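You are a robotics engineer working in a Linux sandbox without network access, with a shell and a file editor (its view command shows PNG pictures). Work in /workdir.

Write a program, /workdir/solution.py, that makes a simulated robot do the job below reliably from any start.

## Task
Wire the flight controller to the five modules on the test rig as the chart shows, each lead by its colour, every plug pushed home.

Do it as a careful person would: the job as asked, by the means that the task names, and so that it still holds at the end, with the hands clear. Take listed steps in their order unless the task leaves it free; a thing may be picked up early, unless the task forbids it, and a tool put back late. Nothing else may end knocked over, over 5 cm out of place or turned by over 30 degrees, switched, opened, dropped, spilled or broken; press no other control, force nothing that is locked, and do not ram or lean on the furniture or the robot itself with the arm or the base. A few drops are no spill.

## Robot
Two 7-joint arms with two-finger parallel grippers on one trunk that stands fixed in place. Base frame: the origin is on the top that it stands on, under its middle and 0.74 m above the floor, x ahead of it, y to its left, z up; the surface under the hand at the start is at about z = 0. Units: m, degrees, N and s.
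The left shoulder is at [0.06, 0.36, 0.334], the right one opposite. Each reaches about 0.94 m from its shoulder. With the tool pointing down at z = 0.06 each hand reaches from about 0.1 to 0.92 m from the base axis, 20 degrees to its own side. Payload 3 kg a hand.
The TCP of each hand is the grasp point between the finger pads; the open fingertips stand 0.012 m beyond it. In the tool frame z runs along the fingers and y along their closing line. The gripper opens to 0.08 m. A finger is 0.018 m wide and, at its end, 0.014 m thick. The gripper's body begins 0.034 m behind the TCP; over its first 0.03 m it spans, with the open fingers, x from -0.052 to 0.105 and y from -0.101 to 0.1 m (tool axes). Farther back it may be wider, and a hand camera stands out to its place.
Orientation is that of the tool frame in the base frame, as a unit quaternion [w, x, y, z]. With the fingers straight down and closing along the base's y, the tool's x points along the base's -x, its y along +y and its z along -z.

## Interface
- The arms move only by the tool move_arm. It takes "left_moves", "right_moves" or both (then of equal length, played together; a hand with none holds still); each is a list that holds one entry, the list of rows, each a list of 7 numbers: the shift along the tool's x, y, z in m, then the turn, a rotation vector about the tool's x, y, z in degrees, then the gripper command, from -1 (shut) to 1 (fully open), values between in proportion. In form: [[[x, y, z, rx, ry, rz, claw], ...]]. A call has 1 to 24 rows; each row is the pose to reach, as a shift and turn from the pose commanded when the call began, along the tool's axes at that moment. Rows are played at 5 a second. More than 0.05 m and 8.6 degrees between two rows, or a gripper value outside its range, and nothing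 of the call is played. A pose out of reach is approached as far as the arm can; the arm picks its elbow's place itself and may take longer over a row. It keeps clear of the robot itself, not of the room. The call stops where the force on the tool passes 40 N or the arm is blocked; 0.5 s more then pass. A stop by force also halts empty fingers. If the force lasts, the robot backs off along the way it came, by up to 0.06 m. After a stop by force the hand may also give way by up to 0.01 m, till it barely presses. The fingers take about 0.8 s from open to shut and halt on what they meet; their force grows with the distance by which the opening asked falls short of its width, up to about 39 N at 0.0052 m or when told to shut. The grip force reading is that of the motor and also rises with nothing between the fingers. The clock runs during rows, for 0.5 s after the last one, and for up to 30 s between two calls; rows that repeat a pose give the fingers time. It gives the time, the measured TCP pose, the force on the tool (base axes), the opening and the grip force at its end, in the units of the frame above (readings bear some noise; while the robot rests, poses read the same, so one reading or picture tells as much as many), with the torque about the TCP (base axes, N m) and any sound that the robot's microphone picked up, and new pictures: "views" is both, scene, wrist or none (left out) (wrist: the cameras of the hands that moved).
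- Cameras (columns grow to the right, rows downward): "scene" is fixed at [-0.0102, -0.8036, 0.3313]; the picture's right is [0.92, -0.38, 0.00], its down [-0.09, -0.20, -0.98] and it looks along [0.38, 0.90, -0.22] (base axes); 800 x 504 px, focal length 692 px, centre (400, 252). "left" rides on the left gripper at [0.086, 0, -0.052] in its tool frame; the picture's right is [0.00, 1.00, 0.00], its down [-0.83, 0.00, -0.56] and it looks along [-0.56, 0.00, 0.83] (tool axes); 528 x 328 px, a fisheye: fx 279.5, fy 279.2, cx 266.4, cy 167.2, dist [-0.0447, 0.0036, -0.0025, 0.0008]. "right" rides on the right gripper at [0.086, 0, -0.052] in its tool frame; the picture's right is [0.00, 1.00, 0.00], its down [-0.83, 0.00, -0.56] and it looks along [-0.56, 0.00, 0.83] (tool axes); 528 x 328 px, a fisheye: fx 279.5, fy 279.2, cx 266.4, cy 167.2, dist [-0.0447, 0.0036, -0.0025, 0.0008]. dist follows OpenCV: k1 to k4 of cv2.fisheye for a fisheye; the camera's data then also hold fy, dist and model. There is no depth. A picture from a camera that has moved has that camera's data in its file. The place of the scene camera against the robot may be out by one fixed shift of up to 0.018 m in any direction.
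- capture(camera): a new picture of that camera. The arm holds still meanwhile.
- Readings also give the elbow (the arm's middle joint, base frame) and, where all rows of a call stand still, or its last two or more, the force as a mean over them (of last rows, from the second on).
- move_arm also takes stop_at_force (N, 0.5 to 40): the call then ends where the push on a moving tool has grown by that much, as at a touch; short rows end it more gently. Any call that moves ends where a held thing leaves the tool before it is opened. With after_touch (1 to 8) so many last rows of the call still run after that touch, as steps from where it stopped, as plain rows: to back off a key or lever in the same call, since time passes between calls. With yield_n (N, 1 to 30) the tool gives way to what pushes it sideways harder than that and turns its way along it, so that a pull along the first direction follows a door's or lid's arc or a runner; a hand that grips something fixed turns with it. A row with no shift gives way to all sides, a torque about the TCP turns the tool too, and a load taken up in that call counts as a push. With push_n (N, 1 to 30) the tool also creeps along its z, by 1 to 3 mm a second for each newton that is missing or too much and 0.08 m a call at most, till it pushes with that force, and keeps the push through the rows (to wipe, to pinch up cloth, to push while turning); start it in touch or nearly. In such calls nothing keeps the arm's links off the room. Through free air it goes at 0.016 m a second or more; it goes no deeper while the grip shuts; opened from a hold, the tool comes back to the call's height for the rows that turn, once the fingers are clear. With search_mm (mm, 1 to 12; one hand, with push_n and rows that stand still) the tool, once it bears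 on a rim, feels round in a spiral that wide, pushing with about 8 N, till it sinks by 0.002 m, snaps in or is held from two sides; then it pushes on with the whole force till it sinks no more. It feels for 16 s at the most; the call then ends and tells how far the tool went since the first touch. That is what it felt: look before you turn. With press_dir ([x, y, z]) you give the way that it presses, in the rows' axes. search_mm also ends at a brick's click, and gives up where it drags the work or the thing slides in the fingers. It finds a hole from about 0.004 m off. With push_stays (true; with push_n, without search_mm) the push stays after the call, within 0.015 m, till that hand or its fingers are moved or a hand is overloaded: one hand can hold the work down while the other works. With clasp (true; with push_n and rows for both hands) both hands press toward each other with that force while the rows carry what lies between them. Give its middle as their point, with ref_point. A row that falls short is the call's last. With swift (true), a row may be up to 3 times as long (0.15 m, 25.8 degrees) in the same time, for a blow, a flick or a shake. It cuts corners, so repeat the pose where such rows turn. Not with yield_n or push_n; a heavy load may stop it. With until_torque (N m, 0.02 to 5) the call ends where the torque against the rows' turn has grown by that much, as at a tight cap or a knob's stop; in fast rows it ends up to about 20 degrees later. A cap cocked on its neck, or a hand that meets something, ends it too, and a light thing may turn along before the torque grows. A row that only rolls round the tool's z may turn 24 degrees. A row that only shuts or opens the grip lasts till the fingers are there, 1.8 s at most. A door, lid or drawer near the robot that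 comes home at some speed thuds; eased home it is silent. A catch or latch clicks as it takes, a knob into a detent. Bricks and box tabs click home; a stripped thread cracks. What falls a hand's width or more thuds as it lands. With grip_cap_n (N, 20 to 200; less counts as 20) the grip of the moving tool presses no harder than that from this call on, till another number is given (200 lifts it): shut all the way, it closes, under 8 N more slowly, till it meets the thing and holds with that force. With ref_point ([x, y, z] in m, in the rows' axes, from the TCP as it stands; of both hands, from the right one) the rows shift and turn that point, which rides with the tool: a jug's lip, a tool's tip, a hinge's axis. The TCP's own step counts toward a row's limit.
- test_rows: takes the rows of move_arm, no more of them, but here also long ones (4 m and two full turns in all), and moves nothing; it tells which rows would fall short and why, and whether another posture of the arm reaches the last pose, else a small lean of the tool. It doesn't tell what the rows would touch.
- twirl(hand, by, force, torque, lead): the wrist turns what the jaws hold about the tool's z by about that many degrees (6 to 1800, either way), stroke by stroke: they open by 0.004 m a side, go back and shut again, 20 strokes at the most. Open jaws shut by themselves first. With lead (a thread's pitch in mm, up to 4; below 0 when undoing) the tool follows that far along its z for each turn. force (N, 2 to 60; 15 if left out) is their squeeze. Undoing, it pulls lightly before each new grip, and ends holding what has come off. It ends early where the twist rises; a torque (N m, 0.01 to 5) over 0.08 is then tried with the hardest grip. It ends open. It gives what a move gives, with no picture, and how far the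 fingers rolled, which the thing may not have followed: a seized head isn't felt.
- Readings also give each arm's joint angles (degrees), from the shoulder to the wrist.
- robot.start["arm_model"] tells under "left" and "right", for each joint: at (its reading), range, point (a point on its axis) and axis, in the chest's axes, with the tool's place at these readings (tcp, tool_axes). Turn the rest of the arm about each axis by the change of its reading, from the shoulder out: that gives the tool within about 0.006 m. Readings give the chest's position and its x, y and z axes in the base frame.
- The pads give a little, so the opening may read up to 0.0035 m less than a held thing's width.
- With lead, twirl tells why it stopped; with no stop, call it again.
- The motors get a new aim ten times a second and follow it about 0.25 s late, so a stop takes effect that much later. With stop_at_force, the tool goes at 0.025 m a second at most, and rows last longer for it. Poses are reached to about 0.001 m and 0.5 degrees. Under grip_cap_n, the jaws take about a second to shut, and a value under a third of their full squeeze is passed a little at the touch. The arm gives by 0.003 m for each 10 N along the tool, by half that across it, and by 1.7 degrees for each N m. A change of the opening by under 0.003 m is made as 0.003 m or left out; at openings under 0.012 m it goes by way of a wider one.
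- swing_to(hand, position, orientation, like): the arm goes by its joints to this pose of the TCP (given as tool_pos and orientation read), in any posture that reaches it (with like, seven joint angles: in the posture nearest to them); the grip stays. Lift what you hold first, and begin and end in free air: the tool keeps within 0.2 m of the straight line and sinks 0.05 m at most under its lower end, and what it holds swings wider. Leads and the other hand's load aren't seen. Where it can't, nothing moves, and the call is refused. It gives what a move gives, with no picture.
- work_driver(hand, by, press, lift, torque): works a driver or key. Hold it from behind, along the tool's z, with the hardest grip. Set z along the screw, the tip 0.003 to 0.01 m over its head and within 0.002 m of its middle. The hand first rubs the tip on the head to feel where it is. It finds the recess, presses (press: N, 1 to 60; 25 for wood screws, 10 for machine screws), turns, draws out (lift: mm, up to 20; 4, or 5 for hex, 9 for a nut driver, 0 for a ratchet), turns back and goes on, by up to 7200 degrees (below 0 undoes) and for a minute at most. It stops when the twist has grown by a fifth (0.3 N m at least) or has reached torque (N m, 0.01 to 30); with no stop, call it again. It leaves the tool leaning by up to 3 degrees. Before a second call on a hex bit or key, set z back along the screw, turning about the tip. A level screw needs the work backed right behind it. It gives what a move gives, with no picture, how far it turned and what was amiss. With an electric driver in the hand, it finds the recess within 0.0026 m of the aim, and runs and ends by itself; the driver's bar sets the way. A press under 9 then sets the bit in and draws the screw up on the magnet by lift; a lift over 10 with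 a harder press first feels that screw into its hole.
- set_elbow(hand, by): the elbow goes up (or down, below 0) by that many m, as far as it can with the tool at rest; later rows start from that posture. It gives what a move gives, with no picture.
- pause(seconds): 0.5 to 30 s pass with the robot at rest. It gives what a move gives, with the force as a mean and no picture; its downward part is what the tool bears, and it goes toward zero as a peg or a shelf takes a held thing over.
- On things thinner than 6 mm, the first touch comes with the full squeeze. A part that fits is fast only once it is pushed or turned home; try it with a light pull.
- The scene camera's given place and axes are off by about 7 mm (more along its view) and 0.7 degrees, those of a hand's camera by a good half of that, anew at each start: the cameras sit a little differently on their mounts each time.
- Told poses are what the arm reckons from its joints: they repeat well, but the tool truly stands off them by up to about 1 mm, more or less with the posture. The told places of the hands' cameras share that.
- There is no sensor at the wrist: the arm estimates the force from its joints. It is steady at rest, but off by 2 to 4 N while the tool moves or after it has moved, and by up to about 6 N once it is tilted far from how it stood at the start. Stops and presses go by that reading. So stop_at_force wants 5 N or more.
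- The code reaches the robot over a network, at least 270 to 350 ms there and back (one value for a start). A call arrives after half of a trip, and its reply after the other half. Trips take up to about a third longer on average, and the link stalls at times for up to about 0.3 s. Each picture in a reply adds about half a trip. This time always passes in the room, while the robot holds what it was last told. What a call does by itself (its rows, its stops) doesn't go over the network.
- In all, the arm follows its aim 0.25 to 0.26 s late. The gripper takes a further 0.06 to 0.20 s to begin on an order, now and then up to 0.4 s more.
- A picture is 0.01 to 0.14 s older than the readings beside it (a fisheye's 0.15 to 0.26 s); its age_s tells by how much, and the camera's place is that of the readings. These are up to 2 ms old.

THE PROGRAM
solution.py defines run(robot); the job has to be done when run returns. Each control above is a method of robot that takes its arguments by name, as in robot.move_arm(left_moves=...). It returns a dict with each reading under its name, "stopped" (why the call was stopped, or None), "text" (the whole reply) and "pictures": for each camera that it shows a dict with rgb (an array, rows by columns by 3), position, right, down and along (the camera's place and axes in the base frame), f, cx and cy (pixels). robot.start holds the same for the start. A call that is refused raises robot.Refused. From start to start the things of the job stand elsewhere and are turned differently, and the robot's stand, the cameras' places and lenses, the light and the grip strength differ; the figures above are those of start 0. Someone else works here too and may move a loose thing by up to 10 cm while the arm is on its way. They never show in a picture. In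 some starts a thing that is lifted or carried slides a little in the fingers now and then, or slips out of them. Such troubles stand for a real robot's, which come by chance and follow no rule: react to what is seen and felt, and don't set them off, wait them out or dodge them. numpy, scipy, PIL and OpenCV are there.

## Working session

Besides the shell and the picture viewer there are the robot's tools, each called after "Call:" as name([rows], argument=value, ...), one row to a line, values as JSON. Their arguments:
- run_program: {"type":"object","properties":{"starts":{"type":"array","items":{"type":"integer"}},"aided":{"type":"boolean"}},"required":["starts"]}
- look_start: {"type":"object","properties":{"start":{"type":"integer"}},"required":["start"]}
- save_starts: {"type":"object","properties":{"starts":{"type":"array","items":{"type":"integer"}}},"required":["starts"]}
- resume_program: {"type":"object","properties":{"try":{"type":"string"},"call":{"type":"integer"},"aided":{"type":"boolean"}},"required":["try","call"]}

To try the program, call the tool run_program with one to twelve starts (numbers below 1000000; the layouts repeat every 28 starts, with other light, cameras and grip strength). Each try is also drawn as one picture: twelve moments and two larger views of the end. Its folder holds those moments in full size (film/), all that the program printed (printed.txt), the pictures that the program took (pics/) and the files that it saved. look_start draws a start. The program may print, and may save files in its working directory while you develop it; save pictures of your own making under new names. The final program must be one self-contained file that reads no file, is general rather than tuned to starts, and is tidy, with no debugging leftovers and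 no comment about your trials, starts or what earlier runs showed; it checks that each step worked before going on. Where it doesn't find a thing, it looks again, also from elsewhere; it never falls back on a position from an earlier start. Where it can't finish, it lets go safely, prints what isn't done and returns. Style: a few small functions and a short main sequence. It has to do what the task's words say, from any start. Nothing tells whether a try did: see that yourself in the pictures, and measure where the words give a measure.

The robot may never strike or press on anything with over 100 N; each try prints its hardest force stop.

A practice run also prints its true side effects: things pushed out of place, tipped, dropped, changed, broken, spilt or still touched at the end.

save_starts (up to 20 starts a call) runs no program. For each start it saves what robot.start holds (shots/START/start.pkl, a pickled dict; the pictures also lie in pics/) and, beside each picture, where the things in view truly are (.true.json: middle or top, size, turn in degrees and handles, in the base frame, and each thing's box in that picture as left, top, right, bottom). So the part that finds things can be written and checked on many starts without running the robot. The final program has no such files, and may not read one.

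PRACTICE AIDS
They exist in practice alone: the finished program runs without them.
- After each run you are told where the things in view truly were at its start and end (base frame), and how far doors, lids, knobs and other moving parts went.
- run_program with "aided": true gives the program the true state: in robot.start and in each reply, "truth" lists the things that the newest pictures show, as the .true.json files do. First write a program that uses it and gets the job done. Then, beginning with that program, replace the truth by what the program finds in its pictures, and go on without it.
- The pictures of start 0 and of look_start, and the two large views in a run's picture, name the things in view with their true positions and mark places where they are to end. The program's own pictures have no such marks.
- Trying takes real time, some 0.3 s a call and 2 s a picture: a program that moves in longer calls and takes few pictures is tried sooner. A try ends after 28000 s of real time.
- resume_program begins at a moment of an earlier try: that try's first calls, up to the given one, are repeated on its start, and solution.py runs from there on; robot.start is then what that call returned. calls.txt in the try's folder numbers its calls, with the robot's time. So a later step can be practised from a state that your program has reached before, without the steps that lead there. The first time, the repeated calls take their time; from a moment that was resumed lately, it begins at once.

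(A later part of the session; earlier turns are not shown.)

```bash
cd /workdir && cat dev/parts/e_plan.py
```

```text
# ---------------------------------------------------------------- what to do next

# A plug goes into its socket or, without one, onto the spot.
Step = namedtuple("Step", "plug grasp socket spot hoist")


def standing_out(view, colour, index):
    """How far the back of a plug in this socket stands from the face, or None without a plug."""
    xs = np.arange(-0.008, -0.05, -0.0005)
    top = grid(xs, (-0.006, -0.005, 0.005, 0.006), (HALF_HEIGHT,)) + socket_place(index)
    fill = view.sample(view.mask(colour), top).reshape(len(xs), -1).mean(1)
    if fill[(xs < -0.012) & (xs > -0.022)].mean() < 0.6:
        return None
    return -xs[np.argmax((fill < 0.5) & (xs < -0.02))]


def survey(arms, wiring, elsewhere):
    """Looks down; gives the table's map and how far the plugs seen in their sockets stand out."""
    x, y, z, tilt = ((-0.03, 0, 0.26, -30), (-0.1, 0.04, 0.26, -15),
                     (-0.08, -0.04, 0.3, -28))[elsewhere % 3]
    stations = {hand: {"middle": tool([x, y + 0.12 * side, z], 0, tilt),
                       "end": tool([x, y + 0.35 * side, z], 0, tilt),
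                       "beside": tool([0.05, y + 0.48 * side, z], 0, -10)}
                for hand, side in SIDES.items()}
    for hand in sorted(SIDES, key=lambda hand: SIDES[hand] * arms.at(hand)[1, 3]):
        arms.swing(hand, stations[hand]["end"])
    arms.openings = {hand: 0.08 for hand in SIDES}
    views = []
    for left, right in (("middle", "beside"), ("beside", "middle"), ("end", "end")):
        views += arms.look({"left": stations["left"][left], "right": stations["right"][right]})
    table = Table(views, (-0.36, -0.62), (0.22, 0.62), 0.0015)
    outs = [standing_out(min(views, key=lambda v: abs(v.camera[1, 3] - SOCKETS[index].y)), colour, index)
            for index, colour in enumerate(wiring)]
    note("survey", table=table, views=views, outs=[o and round(o * 1000, 1) for o in outs], wiring=wiring, latched=arms.latched)  # DEV
    return table, {index: out for index, out in enumerate(outs) if out is not None}


def tilts_for(index):
    """The leans of the hand that suit a socket, or laying a plug down; the best first."""
    if index is None:
        return [4, -10, 14, -20, 25]
    return [tilt for tilt in (12, 0, 22, 25) if tilt >= SOCKETS[index].tilt + 3]


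def at_socket(index, tilt=None):
    """The hand's pose when it has pushed a plug into this socket."""
    tilt = tilts_for(index)[0] if tilt is None else tilt
    return tool(socket_place(index) + [-0.017, 0, 0.008], 0, tilt)


def target(step):
    """The hand's pose at the end of the step."""
    if step.socket is not None:
        return at_socket(step.socket, step.grasp.tilt)
    turn = 100 * np.sign(step.grasp.turn) if abs(step.grasp.turn) > 90 else 0
    return grasp_pose(step.spot, step.grasp._replace(turn=turn))


def route(step):
    start, goal = grasp_pose(step.plug, step.grasp), target(step)
    return [above(start), start, *carry_path(start, goal, step.hoist), goal]


class Planner:
    """So that no loose plug gets shut in under a lead that is plugged in, the leads are first
    laid beside the rig, the topmost first, and then fetched and wired one by one."""

    def __init__(self, arms, table, wiring, seated):
        self.arms, self.table, self.seated = arms, table, seated
        self.ends = {c: [i for i, colour in enumerate(wiring) if colour == c] for c in LEADS}
        self.empty = {c: [i for i in self.ends[c] if i not in seated] for c in LEADS}
        self.unwired = [c for c in LEADS if self.empty[c]]
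        self.loose = {c: plugs[:len(self.empty[c])] for c in self.unwired
                      if (plugs := [p for p in table.plugs(c) if not self.in_socket(p)])}
        self.in_front = [c for c, plugs in self.loose.items() if len(self.empty[c]) == 2
                         and not any(plug.x > 0.04 for plug in plugs)]
        self.spots = cache(self.spots)

    def in_socket(self, plug):
        return any(np.hypot(plug.x + 0.01, plug.y - SOCKETS[index].y) < 0.02
                   for index in self.ends[plug.colour] if index in self.seated)

    def other_end(self, plug):
        others = [(p.x, p.y) for p in self.loose[plug.colour] if p != plug]
        others += [(-0.034, SOCKETS[i].y) for i in self.ends[plug.colour] if i in self.seated]
        return others[0] if others else (min(plug.x - 0.05, -0.15), plug.y)

    def next_lead(self, failures):
        """A lead that is half wired, else one to be laid aside, else the next from the middle out."""
        def rank(colour):
            outer = max(abs(SOCKETS[index].y) for index in self.ends[colour])
            burden = sum(min(max(self.table.lies_on(other, colour)
                                 - self.table.lies_on(colour, other), 0), 8)
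                         for other in self.loose if other != colour) / 8
            if len(self.empty[colour]) == 1:
                return burden
            if colour in self.in_front:
                return 10 + burden - outer - 0.3 * any(abs(p.y) > RIG_END for p in self.loose[colour])
            return 20 + burden + outer

        return min(self.loose, key=lambda colour: rank(colour) + 15 * (len(failures[colour]) // 6))

    def spots(self, colour, index, y, anchor, swerve=0.0):
        """Places near y for a plug on its way to a socket, each with the trouble of fetching it.
        The lead's other end is at anchor; swerve is how far its cord turns the plug away from it."""
        rows = grid(np.arange(-0.23, -0.1, 0.015), y + np.arange(-0.12, 0.13, 0.02))
        ways = rows[:, :2] - anchor
        rows[:, 2] = swerve * np.degrees(np.arctan2(ways[:, 1], ways[:, 0]))
        spans = np.linalg.norm(ways, axis=1)
        costs = (3 * self.table.nearness(other_than(colour), rows[:, :2]) + 2 * abs(rows[:, 1] - y)
                 + 20 * abs(spans - spans.clip(0.25 if swerve else 0.08, 0.31))
                 + 2 * ramp(rows[:, 0] + self.arms.rig[0, 3], 0.3, 0.18) ** 2)
        spots = []
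        for cost, row in zip(costs, rows):
            strain = min(self.arms.strain(hand, [tool([*row[:2], CARRY_Z], row[2], tilt), at_socket(index, tilt)])
                         for hand, tilt in product(SIDES, tilts_for(index)[:2]))
            spots.append((cost + strain, Plug(colour, *row)))
        return sorted(spots)

    def free_spot(self, plug, y):
        return self.spots(plug.colour, self.empty[plug.colour][0], y, self.other_end(plug))[0][1]

    def hoisting(self, plug, hand, landing):
        """The trouble and the way of lifting a lead so that its other plug is dragged little."""
        ideal = laid([*self.other_end(plug), plug.heading], grid((0.085,), (0,)))[0, 0]
        top = self.arms.within(hand, (min(ideal[0], 0), ideal[1]), 0, 0.64)
        return 10 * np.linalg.norm(top - ideal), Hoist(tuple(top), landing)

    def parking(self, plug, hand):
        """The trouble and the step of laying a lead beside the rig, on this hand's side."""
        places = grid(np.arange(0.09, 0.135, 0.01), SIDES[hand] * np.arange(0.42, 0.555, 0.01))[:, :2]
        costs = (3 * self.table.nearness(other_than(plug.colour), places)
                 + 6 * (abs(places[:, 1]) - 0.42) - 3 * (places[:, 0] - 0.13))
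        x, y = places[costs.argmin()]
        reach = max(min(self.arms.strain(hand, [at_socket(index, tilt)]) for tilt in (0, 25))
                    for index in self.ends[plug.colour])
        drag, hoist = self.hoisting(plug, hand, (-0.21, y - 0.03 * SIDES[hand]))
        return costs.min() + min(reach / 2, 4) + drag, Step(plug, None, None, Plug(plug.colour, x, y, 0), hoist)

    def first_end(self, plug, hand, first, second):
        """The trouble and the step of plugging one end in, the other landing before its socket."""
        spots = self.spots(plug.colour, second, SOCKETS[second].y, (-0.055, SOCKETS[first].y), 0.8)
        cost, landing = min(spots[:40], key=lambda spot: spot[0] + self.arms.strain(
            hand, laying_out(spot[1][1:3], at_socket(first))))
        drag, hoist = self.hoisting(plug, hand, landing[1:3])
        return cost + drag, Step(plug, None, first, None, hoist)

    def aims(self, plug, hand):
        """What this hand might do with the plug, each with its trouble."""
        empty = self.empty[plug.colour]
        if len(empty) == 1:
            spot = self.free_spot(plug, SOCKETS[empty[0]].y)
            return [(0, Step(plug, None, empty[0], None, None)), (4, Step(plug, None, None, spot, None))]
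        if plug.colour in self.in_front and len(self.in_front) > 1:
            return [self.parking(plug, hand)]
        cost, step = self.parking(plug, hand)
        return [self.first_end(plug, hand, *ends) for ends in permutations(empty)] + [(cost + 6, step)]

    def steps(self, colour, failed):
        """The ways to go on with a lead, the best first; those like one that failed come later."""
        found = []
        for plug, hand in product(self.loose[colour], SIDES):
            hemmed = 3 * covered(self.table, plug) + 2 * crowding(self.table, plug).sum() + abs(plug.heading) / 90
            for cost, aim in self.aims(plug, hand):
                turns = list(dict.fromkeys(-np.clip(plug.heading, -turn, turn) for turn in (0, 12, 25)))
                if aim.spot and not aim.hoist and abs(plug.heading) > 90:
                    turns.append(-180 * np.sign(plug.heading))
                for (count, tilt), turn in product(enumerate(tilts_for(aim.socket)), turns):
                    step = aim._replace(grasp=Grasp(hand, tilt, turn))
                    if clear_of_rig(grasp_pose(plug, step.grasp), self.seated):
                        found.append((cost + hemmed + 0.15 * count + min(abs(turn), 40) / 30
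                                      + self.arms.strain(hand, route(step))
                                      + sum(alike(step, other) for other in failed if other), step))
        found.sort(key=lambda option: option[0])
        note("options", best=[(round(c, 1), s) for c, s in found[:1]], loose=[p for v in self.loose.values() for p in v])  # DEV
        return [step for cost, step in found if self.arms.strain(step.grasp.hand, route(step)) < 12]


def alike(step, other):
    same_plug = np.hypot(step.plug.x - other.plug.x, step.plug.y - other.plug.y) < 0.02
    return same_plug * (0.5 + 0.5 * (step.grasp.hand == other.grasp.hand)
                        + 0.5 * (step.grasp == other.grasp) + 0.5 * (step.socket == other.socket))


# ---------------------------------------------------------------- the job

def bring(arms, planner, step, plug, table):
    """Picks the plug up and plugs it in or lays it down."""
    hand = step.grasp.hand
    try:
        held = pick(arms, plug, step.grasp, table, planner.seated)
        if step.socket is None:
            return lay_down(arms, hand, target(step), step.hoist)
        goal = holding(held, socket_place(step.socket) - [0.017, 0, 0])
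        carry(arms, hand, carry_path(arms.at(hand), goal, step.hoist))
        try:
            plug_in(arms, hand, plug.colour, step.socket, held)
        except Setback:
            if holds_plug(arms, hand):
                spot = planner.free_spot(step.plug, SOCKETS[step.socket].y)
                lay_down(arms, hand, grasp_pose(spot, step.grasp._replace(turn=0)))
            raise
        planner.seated.add(step.socket)
    finally:
        let_go(arms, hand)


def pull_clear(arms, planner, plug):
    """Tows a plug that cannot be gripped where it lies to a free spot, by the cord."""
    spot, near = planner.free_spot(plug, plug.y), grasp_pose(plug, Grasp(None, 0, 0), along=-0.04)
    for hand in sorted(SIDES, key=lambda hand: arms.strain(hand, [near])):
        seen, table = look_closely(arms, hand, plug)
        for start, out, end in cord_holds(table, seen, planner.seated, spot)[:10]:
            if arms.reaches(hand, [above(start), start, *carry_path(out, end), end]):
                try:
                    return tow(arms, hand, start, out, end)
                finally:
                    let_go(arms, hand)
    raise Setback(f"the {plug.colour} lead offers no hold")


def advance(arms, planner, colour, failed):
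    """Takes the best step with a lead that the arm can do, else tows the lead by its cord.
    failed collects the steps tried since the lead last got on."""
    steps = planner.steps(colour, failed) if len(failed) % 3 < 2 else []
    failed.append(steps[0] if steps else None)
    for (hand, plug), group in groupby(steps[:10], lambda step: (step.grasp.hand, step.plug)):
        seen, table = look_closely(arms, hand, plug)
        for step in group:
            if arms.reaches(hand, route(step._replace(plug=seen))):
                failed[-1] = step
                note("step", step=step)  # DEV
                bring(arms, planner, step, seen, table)
                if step.socket is not None or step.hoist:
                    failed.clear()
                return
    plugs = planner.loose[colour]
    pull_clear(arms, planner, plugs[len(failed) % len(plugs)])


def press_home(arms, colour, index, out):
    """Grips a plug that may have come loose in its socket and pushes it again."""
    plug = Plug(colour, HALF_LENGTH - out, SOCKETS[index].y, 0, z=SOCKET_Z)
    goal = grasp_pose(plug, Grasp(None, tilts_for(index)[0], 0))
    hand = min(SIDES, key=lambda hand: arms.strain(hand, [goal]))
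    arms.take_turn(hand, -0.06, plug.y)
    arms.openings[hand] = 0.027
    try:
        if (arms.move({hand: moved(goal, [-0.03, 0, 0.06])})
                and arms.move({hand: moved(goal, [-0.005, 0, 0.025])}, stop_at_force=12)
                and arms.move({hand: goal}, stop_at_force=12)):
            arms.grip(hand, 0)
            if holds_plug(arms, hand):
                press(arms, hand, np.linalg.inv(goal) @ pose([plug.x, plug.y, plug.z]), 0.0025)
            arms.grip(hand, 0.027)
    finally:
        let_go(arms, hand)


def wire(arms, wiring):
    """Works plug by plug, each time from a new look; gives the sockets that hold their plug."""
    seated, pressed, failures, misses = set(), set(), {colour: [] for colour in LEADS}, 0
    for rounds_left in range(36, -1, -1):
        table, outs = survey(arms, wiring, misses + sum(map(len, failures.values())))
        seated = set(outs) | (seated if arms.latched >= len(seated | set(outs)) else set())
        planner = Planner(arms, table, wiring, seated)
        doubtful = set(outs) - pressed if arms.latched < len(seated) else set()
        if not rounds_left or misses > 3 or (len(seated) == len(SOCKETS) and not doubtful):
            break
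        if planner.loose and (len(planner.loose) == len(planner.unwired) or misses > 1):
            misses, colour = 0, planner.next_lead(failures)
            try:
                advance(arms, planner, colour, failures[colour])
            except Setback as setback:
                print(f"Trying again: {setback}.")
        elif doubtful and not planner.unwired:
            index = max(doubtful, key=outs.get)
            pressed.add(index)
            press_home(arms, wiring[index], index, outs[index])
        else:
            misses += 1
    return seated


def run(robot):
    arms = Arms(robot)
    try:
        find_rig(arms)
        calibrate(arms)
        seated = wire(arms, read_chart(arms))
        empty = [socket.name for index, socket in enumerate(SOCKETS) if index not in seated]
        print(f"Not plugged in: {', '.join(empty)}." if empty else "All five leads are plugged in.")
    except Setback as setback:
        print(f"No lead is plugged in: {setback}.")
    for hand in SIDES:
        arms.step_aside(hand)
```

```bash
cd /workdir && cat dev/parts/a_base.py dev/parts/b_arms.py
```

```text
"""Wires the flight controller to the five modules on the test rig as the chart shows.

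All places are in the rig's frame: x points into the sockets, whose faces lie at x = 0,
y to the left and z up from the table. Lengths are in metres, angles in degrees.
"""
from collections import Counter, namedtuple
from functools import cache
from itertools import groupby, permutations, product

import cv2
import numpy as np
from scipy import ndimage
from scipy.optimize import least_squares
from scipy.spatial.transform import Rotation

SIDES = {"left": 1, "right": -1}
SHOULDERS = {"left": (0.06, 0.36, 0.334), "right": (0.06, -0.36, 0.334)}  # in the base frame
HUES = {"red": 2, "orange": 23, "yellow": 49, "green": 131, "blue": 222, "purple": 270}
LEADS = ("red", "yellow", "green", "blue", "white")

# The rig's sockets from left to right; tilt is how far the hand has to lean back there
# to pass under what stands on the module.
Socket = namedtuple("Socket", "name y tilt")
SOCKETS = (Socket("GPS module", 0.2705, 21), Socket("RADIO", 0.185, 6), Socket("CAM", 0.105, -4),
           Socket("GPS", 0.065, -4), Socket("BAT", 0.025, -4), Socket("RX", -0.015, -4),
           Socket("VTX", -0.055, -4), Socket("CAMERA", -0.135, -4), Socket("VIDEO", -0.21, 16),
           Socket("POWER", -0.285, -4))
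SOCKET_Z = 0.036
RIG_END = 0.33

# A plug's frame lies in the middle of its body, with x toward the metal tip.
HALF_LENGTH, HALF_WIDTH, HALF_HEIGHT = 0.013, 0.009, 0.007
TIP = 0.023
RELIEF_RADIUS = 0.0035


class Setback(Exception):
    """A step did not work; the job goes on from a new look at the table."""


# ---------------------------------------------------------------- geometry

def frame(position, rotation):
    result = np.eye(4)
    result[:3, :3], result[:3, 3] = rotation, position
    return result


def pose(position, yaw=0.0, pitch=0.0):
    return frame(position, Rotation.from_euler("ZY", [yaw, -pitch], degrees=True).as_matrix())


def tool(position, yaw=0.0, tilt=0.0):
    """Pose of a hand whose fingers point down, leaning ahead by tilt, its camera behind."""
    return pose(position, yaw, tilt) @ np.diag([-1.0, 1, -1, 1])


def moved(start, shift):
    return frame(start[:3, 3] + shift, start[:3, :3])


def apply(transform, points):
    return np.asarray(points) @ transform[:3, :3].T + transform[:3, 3]


def row_between(start, goal):
    step = np.linalg.inv(start) @ goal
    return np.r_[step[:3, 3], Rotation.from_matrix(step[:3, :3]).as_rotvec(degrees=True)]


def grid(xs, ys, zs=(0.0,)):
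    return np.array(list(product(xs, ys, zs)))


def ramp(value, low, high):
    return np.clip((value - low) / (high - low), 0, 1)


def maximise(score, start, spread, count=600, rounds=8):
    """Random search that narrows round the best row; score rates many rows at once."""
    random = np.random.default_rng(0)
    best, spread = np.array(start, float), np.array(spread, float)
    for _ in range(rounds):
        rows = np.vstack([best, best + random.uniform(-1, 1, (count, len(best))) * spread])
        scores = score(rows)
        best, spread = rows[scores.argmax()], spread * 0.6
    return best, scores.max()


# ---------------------------------------------------------------- pictures

class View:
    """A hand camera's picture, white-balanced on the table, and the place it was taken from."""

    def __init__(self, hand, picture):
        self.hand, self.lens, self.masks = hand, picture, {}
        axes = np.stack([picture["right"], picture["down"], picture["along"]], 1)
        self.told = self.camera = frame(picture["position"], axes)
        rgb = picture["rgb"].astype(np.float32)
        self.rgb = rgb / np.median(rgb[20:200, 100:430].reshape(-1, 3), 0).clip(1)
        value = self.rgb.max(2)
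        ground = ndimage.percentile_filter(value[2::4, 2::4], 58, 15)
        self.contrast = value / (cv2.resize(ground, value.shape[::-1]) + 0.01)

    def place(self, rig, mount):
        error = frame(mount[:3], Rotation.from_rotvec(mount[3:]).as_matrix())
        self.camera = np.linalg.inv(rig) @ self.told @ error
        return self

    def pixels(self, points):
        x, y, z = np.moveaxis(apply(np.linalg.inv(self.camera), points), -1, 0)
        radius = np.hypot(x, y) + 1e-12
        angle = np.arctan2(radius, z)
        scale = angle * np.polyval([*self.lens["dist"][::-1], 1], angle ** 2) / radius
        return np.stack([self.lens["cx"] + self.lens["f"] * scale * x,
                         self.lens["cy"] + self.lens["fy"] * scale * y], -1)

    def sample(self, image, points):
        u, v = np.moveaxis(self.pixels(points), -1, 0)
        return ndimage.map_coordinates(image, [v, u], order=1)

    def sees(self, points):
        """Whether the points are in the picture and not behind the open fingers."""
        u, v = np.moveaxis(self.pixels(points), -1, 0)
        off = abs(u - self.lens["cx"])
        return (off < 225) & (v > 2) & (v < np.where(off < 65, 290, 220))

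    def mask(self, colour):
        """How much each pixel looks like this colour, from 0 to 1."""
        if colour not in self.masks:
            hue, saturation, value = cv2.split(cv2.cvtColor(self.rgb, cv2.COLOR_RGB2HSV))
            if colour in HUES:
                off = abs((hue - HUES[colour] + 180) % 360 - 180)
                wide = 1.8 if colour in ("green", "blue") else 1
                mask = (ramp(off / wide, 17, 10) * ramp(saturation, 0.2, 0.4)
                        * ramp(value, 0.15, 0.3))
            elif colour == "white":
                mask = ramp(self.contrast, 1.12, 1.33) * ramp(saturation, 0.3, 0.18)
            elif colour == "pale":
                mask = ramp(value, 0.4, 0.65) * ramp(saturation, 0.35, 0.22)
            else:
                mask = ramp(self.contrast, 0.6, 0.35)
            self.masks[colour] = mask.astype(np.float32)
        return self.masks[colour]


# ---------------------------------------------------------------- arms

class Arms:
    """Moves the hands in the rig's frame and keeps the newest readings."""

    def __init__(self, robot):
        self.robot, self.reading = robot, robot.start
        self.rig = np.eye(4)
        self.mounts = {hand: np.zeros(6) for hand in SIDES}
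        self.openings = {hand: 0.08 for hand in SIDES}
        self.latched = 0

    def keep(self, reading):
        """Takes a new reading and counts the plugs heard to snap home or pop out."""
        self.reading = reading
        sounds = " ".join(line for line in reading["text"].splitlines() if line.startswith("heard"))
        self.latched += sounds.count("snap") - sounds.count("pop")

    def at(self, hand):
        turn = Rotation.from_quat(np.roll(self.reading[hand + "_orientation"], -1))
        return np.linalg.inv(self.rig) @ frame(self.reading[hand + "_tool_pos"], turn.as_matrix())

    def force(self, hand):
        return self.reading[hand + "_ft_force"] @ self.rig[:3, :3]

    def width(self, hand):
        return self.reading[hand + "_grip_width"]

    def moves(self, rows):
        return {hand + "_moves": [[[*map(float, row), self.openings[hand] / 0.04 - 1]
                                   for row in rows[hand]]] for hand in rows}

    def play(self, rows, views="none", **options):
        """Plays rows of shifts and turns; tells whether they ran to their end."""
        self.keep(self.robot.move_arm(**self.moves(rows), views=views, **options))
        return not self.reading["stopped"]

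    def move(self, goals, step=0.04, rest=0, **options):
        """Takes hands to their goals along straight lines; tells whether they got there."""
        for _ in range(6):
            ways = {hand: row_between(self.at(hand), goal) for hand, goal in goals.items()}
            count = int(max(max(np.linalg.norm(way[:3]) / step, np.linalg.norm(way[3:]) / 8)
                            for way in ways.values())) + 1
            shares = np.minimum(np.arange(1, count + rest + 1) / count, 1)[:24, None]
            if not self.play({hand: shares * way for hand, way in ways.items()}, **options):
                return False
            if shares[-1] == 1:
                break
        misses = [row_between(self.at(hand), goal) for hand, goal in goals.items()]
        return all(np.linalg.norm(m[:3]) < 0.012 and np.linalg.norm(m[3:]) < 3 for m in misses)

    def shift(self, hand, way, step=0.02, rest=0, **options):
        """Shifts the hand's commanded pose, whatever presses on it."""
        row = np.r_[way @ self.at(hand)[:3, :3], 0, 0, 0]
        count = int(np.linalg.norm(way) / step) + 1
        shares = np.minimum(np.arange(1, count + rest + 1) / count, 1)[:, None]
        return self.play({hand: shares * row}, **options)

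    def grip(self, hand, opening):
        self.openings[hand] = opening
        self.play({hand: np.zeros((4, 6))})

    def look(self, goals, **options):
        """Moves the hands, lets them settle and gives their cameras' views."""
        self.move(goals, rest=3, views="wrist", **options)
        return [View(hand, self.reading["pictures"][hand]).place(self.rig, self.mounts[hand])
                for hand in goals]

    def reaches(self, hand, poses):
        rows = [row_between(self.at(hand), goal) for goal in poses]
        return "every row is in reach" in self.robot.test_rows(**self.moves({hand: rows}))["text"]

    def posture(self, hand, goal):
        """For a pose: how far the wrist is from the shoulder, and the first and last joint's angle."""
        place = self.rig @ goal
        way = apply(place, [0, 0, -0.207]) - SHOULDERS[hand]
        x, y, z = way @ place[:3, :3]
        first = -SIDES[hand] * np.degrees(np.arctan2(way[1], way[0]))
        yaw = np.degrees(np.arctan2(-place[0, 1], place[1, 1]))
        return np.hypot(np.hypot(x, y) - 0.088, z), first, first + SIDES[hand] * yaw

    def strain(self, hand, poses):
        """The trouble that the arm has with these poses: 0 where it is at ease, 6 at its limits."""
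        span, _, last = np.array([self.posture(hand, goal) for goal in poses]).T
        return 6 * max(0, np.max([(0.36 - span) / 0.14, (span - 0.62) / 0.09, (last - 80) / 39])) ** 4

    def within(self, hand, place, near, far):
        """The nearest place that is between these distances from the arm's foot."""
        foot = apply(np.linalg.inv(self.rig), SHOULDERS[hand])[:2]
        distance = np.linalg.norm(place - foot)
        return foot + (place - foot) / distance * np.clip(distance, near, far)

    def over(self, hand, x, y):
        """A pose high above the table, as near to this place as the arm is at ease."""
        return tool([*self.within(hand, (x, y), 0.42, 0.64), 0.33])

    def swing(self, hand, goal):
        """Goes to a pose high up; the arm, which winds itself up over many moves, is unwound."""
        x, y, z = self.at(hand)[:3, 3]
        if z < 0.25:
            self.move({hand: self.over(hand, x, y)})
        _, first, last = self.posture(hand, goal)
        place = self.rig @ goal
        turn = np.roll(Rotation.from_matrix(place[:3, :3]).as_quat(), 1)
        try:
            self.keep(self.robot.swing_to(hand=hand, position=place[:3, 3].tolist(),
                                          orientation=turn.tolist(),
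                                          like=[first, 0, 0, 125, 0, 60, last]))
        except self.robot.Refused:
            note("refused", hand=hand)  # DEV
            self.move({hand: goal})

    def step_aside(self, hand):
        aside = np.linalg.inv(self.rig) @ tool([0.34, 0.66 * SIDES[hand], 0.33])
        if np.linalg.norm((self.at(hand) - aside)[:3, 3]) > 0.03:
            self.swing(hand, aside)

    def take_turn(self, hand, x, y):
        """Brings one hand high above a place and the other out of its way."""
        self.step_aside("left" if hand == "right" else "right")
        self.swing(hand, self.over(hand, x, y))


# ---------------------------------------------------------------- the rig

def socket_place(index):
    return np.array([0, SOCKETS[index].y, SOCKET_Z])


def largest_patch(mask, least, bridge=1):
    patches, _ = ndimage.label(ndimage.binary_closing(mask > 0.5, np.ones((bridge, 1))))
    sizes = np.bincount(patches.ravel(), minlength=2)[1:]
    return patches == sizes.argmax() + 1 if sizes.max() >= least else None


def spot_module(views, colour):
    """Where on the table the module of this colour stands, roughly, or None."""
    x, y = np.meshgrid(np.arange(0.2, 0.6, 0.003), np.arange(-0.65, 0.65, 0.003))
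    points = np.stack([x, y, np.full_like(x, 0.045)], -1)
    masks = [view.sample(view.mask(colour), points) * view.sees(points) for view in views]
    patch = largest_patch(max(masks, key=np.sum), 150)
    return None if patch is None else points[patch, :2].mean(0)


def find_rig(arms):
    """Places the rig roughly by its purple RADIO and orange POWER modules."""
    arms.rig = np.eye(4)
    arms.move({hand: frame([*arms.at(hand)[:2, 3], 0.37], arms.at(hand)[:3, :3]) for hand in SIDES})
    radio, power = SOCKETS[1].y, SOCKETS[9].y
    for x, y in ((0.34, -0.05), (0.36, 0.03), (0.36, -0.14), (0.26, -0.05), (0.42, -0.05)):
        views = arms.look({"left": tool([x, y + radio, 0.3]), "right": tool([x, y + power, 0.3])})
        purple, orange = spot_module(views, "purple"), spot_module(views, "orange")
        if purple is None or orange is None:
            continue
        span = purple - orange
        if abs(np.linalg.norm(span) - (radio - power)) < 0.03:
            middle = pose([*(purple + orange) / 2, 0], np.degrees(np.arctan2(-span[0], span[1])))
            arms.rig = middle @ pose([-0.018, -(radio + power) / 2, 0])
            note("rough", views=views, place=arms.rig[:2, 3], x=x, y=y)  # DEV
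            return
    raise Setback("the rig was not found")


def find_socket(view, place, reach):
    """Where a socket's hole and bright rim show on the rig's face, near place, or None."""
    cell = 0.00025
    u, v = view.pixels(place)
    scale = np.linalg.norm(view.pixels(place + cell * np.eye(3)[1:]) - (u, v), axis=1)
    if not (15 < u < 513 and 8 < v < 318) or scale.min() < 0.17:
        return None
    extra = round(reach / cell)
    y, z = np.meshgrid(np.arange(-35 - extra, 36 + extra) * cell,
                       np.arange(-19 - extra, 20 + extra) * cell)
    face = view.sample(view.rgb.mean(2), place + np.stack([0 * y, y, z], -1))
    outside = np.maximum(abs(y) - 0.0064, abs(z) - 0.00265)[extra:-extra, extra:-extra]
    rim, wall = (ramp(outside - edge, -cell / 2, cell / 2) for edge in (0, 0.0009))
    patterns = [ndimage.gaussian_filter(rim + (shade - 1) * wall, 0.75 / scale[::-1])
                for shade in (0, 0.25, 0.5, 1)]
    match = np.max([cv2.matchTemplate(face, pattern.astype(np.float32), cv2.TM_CCOEFF_NORMED)
                    for pattern in patterns], 0)
    j, i = np.unravel_index(match.argmax(), match.shape)
    if match[j, i] < 0.75 or min(i, j) == 0 or max(i, j) == 2 * extra:
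        return None
    peaks = [(a - c) / (2 * (a - 2 * b + c)) for a, b, c in (match[j, i - 1:i + 2], match[j - 1:j + 2, i])]
    return place + np.array([0, i + peaks[0] - extra, j + peaks[1] - extra]) * cell


def fit_rig(arms, views, reaches):
    """Fits the rig's place and the way each camera sits on its hand to views of the sockets."""
    rough = arms.rig

    def adopt(values):
        arms.rig = rough @ pose([values[0], values[1], 0], np.degrees(values[2]))
        arms.mounts = dict(zip(SIDES, values[3:].reshape(2, 6)))
        for view in views:
            view.place(arms.rig, arms.mounts[view.hand])

    def misses(values):
        adopt(values)
        pixels = [view.pixels(place) - pixel for view, place, pixel in sightings]
        return np.r_[np.ravel(pixels), values[3:] * np.tile(np.repeat([75, 43], 3), 2)]

    values = np.concatenate([np.zeros(3), *arms.mounts.values()])
    for reach in reaches:
        adopt(values)
        sightings = [(view, place, view.pixels(found))
                     for view, place in product(views, map(socket_place, range(len(SOCKETS))))
                     if (found := find_socket(view, place, reach)) is not None]
        values = least_squares(misses, values, loss="soft_l1", f_scale=0.5, x_scale=0.001).x
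    good = np.linalg.norm(misses(values)[:-12].reshape(-1, 2), axis=1) < 1.5
    counts = Counter(sighting[0].hand for sighting, fits in zip(sightings, good) if fits)
    note("calibrated", values=values * 1000, counts=counts, total=len(good), rig=arms.rig, mounts=arms.mounts, views=views)  # DEV
    if counts[views[-1].hand] < 10:
        raise Setback("the sockets were not found")


def calibrate(arms):
    """Each hand views the sockets from afar and then from as near as a plug will be held."""
    views = []
    for hand, side in SIDES.items():
        arms.take_turn(hand, -0.06, 0)
        for x, y, z, yaw, tilt in ((-0.075, 0.03, 0.2, 0, -10), (-0.13, 0.2, 0.1, -35, 10),
                                   (-0.065, 0.22, 0.09, 0, 20), (-0.13, 0, 0.1, 35, 10),
                                   (-0.15, 0, 0.12, 0, 25), (-0.07, 0.02, 0.09, 0, 15)):
            views += arms.look({hand: tool([x, -side * y, z], -side * yaw, tilt)})
        fit_rig(arms, views, (0.018, 0.008, 0.003))
        for index, tilt in ((4, 22), (4 + side, 12), (4 + 2 * side, 22)):
            place = socket_place(index) + [-0.022, 0, 0.008]
            views += arms.look({hand: tool(place, 0, tilt)}, step=0.02)
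        fit_rig(arms, views, (0.003,))
        arms.move({hand: tool([-0.06, 0, 0.1], 0, 15)})


# ---------------------------------------------------------------- the chart

def chart_colours(view):
    """The colours of the ten lines under the chart's boxes, from left to right, or None."""
    def on_chart(y, up):
        return np.stack([0.11 + 0.585 * up, y, 0.81 * up], -1)

    y, up = np.meshgrid(np.arange(-0.32, 0.32, 0.001), np.arange(0.14, 0.34, 0.001))
    feet = []
    for colour in ("purple", "orange"):
        box = largest_patch(view.sample(view.mask(colour), on_chart(y, up)), 400, 15)
        if box is None:
            return None
        feet.append([y[box].mean(), np.percentile(up[box], 2)])
    share, below = np.meshgrid(np.arange(-0.23, 1.07, 0.002), np.linspace(0.007, 0.013, 7))
    line = feet[0] + share[..., None] * np.subtract(feet[1], feet[0])
    strip = on_chart(line[..., 0], line[..., 1] - below)
    shade = view.sample(view.rgb.min(2), strip).mean(0)
    ink = shade < 0.88 * ndimage.percentile_filter(shade, 80, 61)
    lines, _ = ndimage.label(ndimage.binary_closing(ink, np.ones(13)))
    colours = []
    for part, in ndimage.find_objects(lines):
        shares = {c: view.sample(view.mask(c), strip[:, part]).mean() for c in LEADS if c in HUES}
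        colours.append(max(shares, key=shares.get) if max(shares.values()) > 0.2 else "white")
    note("chart", colours=colours, views=[view])  # DEV
    if sorted(colours[2:7]) == sorted(colours[:2] + colours[7:]) == sorted(LEADS):
        return colours
    return None


def read_chart(arms):
    """The colour of the lead that the chart shows for each socket."""
    for hand, y, z in (("right", 0, 0.32), ("right", -0.04, 0.3), ("left", 0, 0.32),
                       ("left", 0.05, 0.3), ("right", 0.08, 0.35), ("left", -0.08, 0.35)):
        arms.take_turn(hand, -0.06, y)
        wiring = chart_colours(*arms.look({hand: tool([0.02, y, z], 0, 26)}))
        if wiring:
            return wiring
    raise Setback("the chart could not be read")
```

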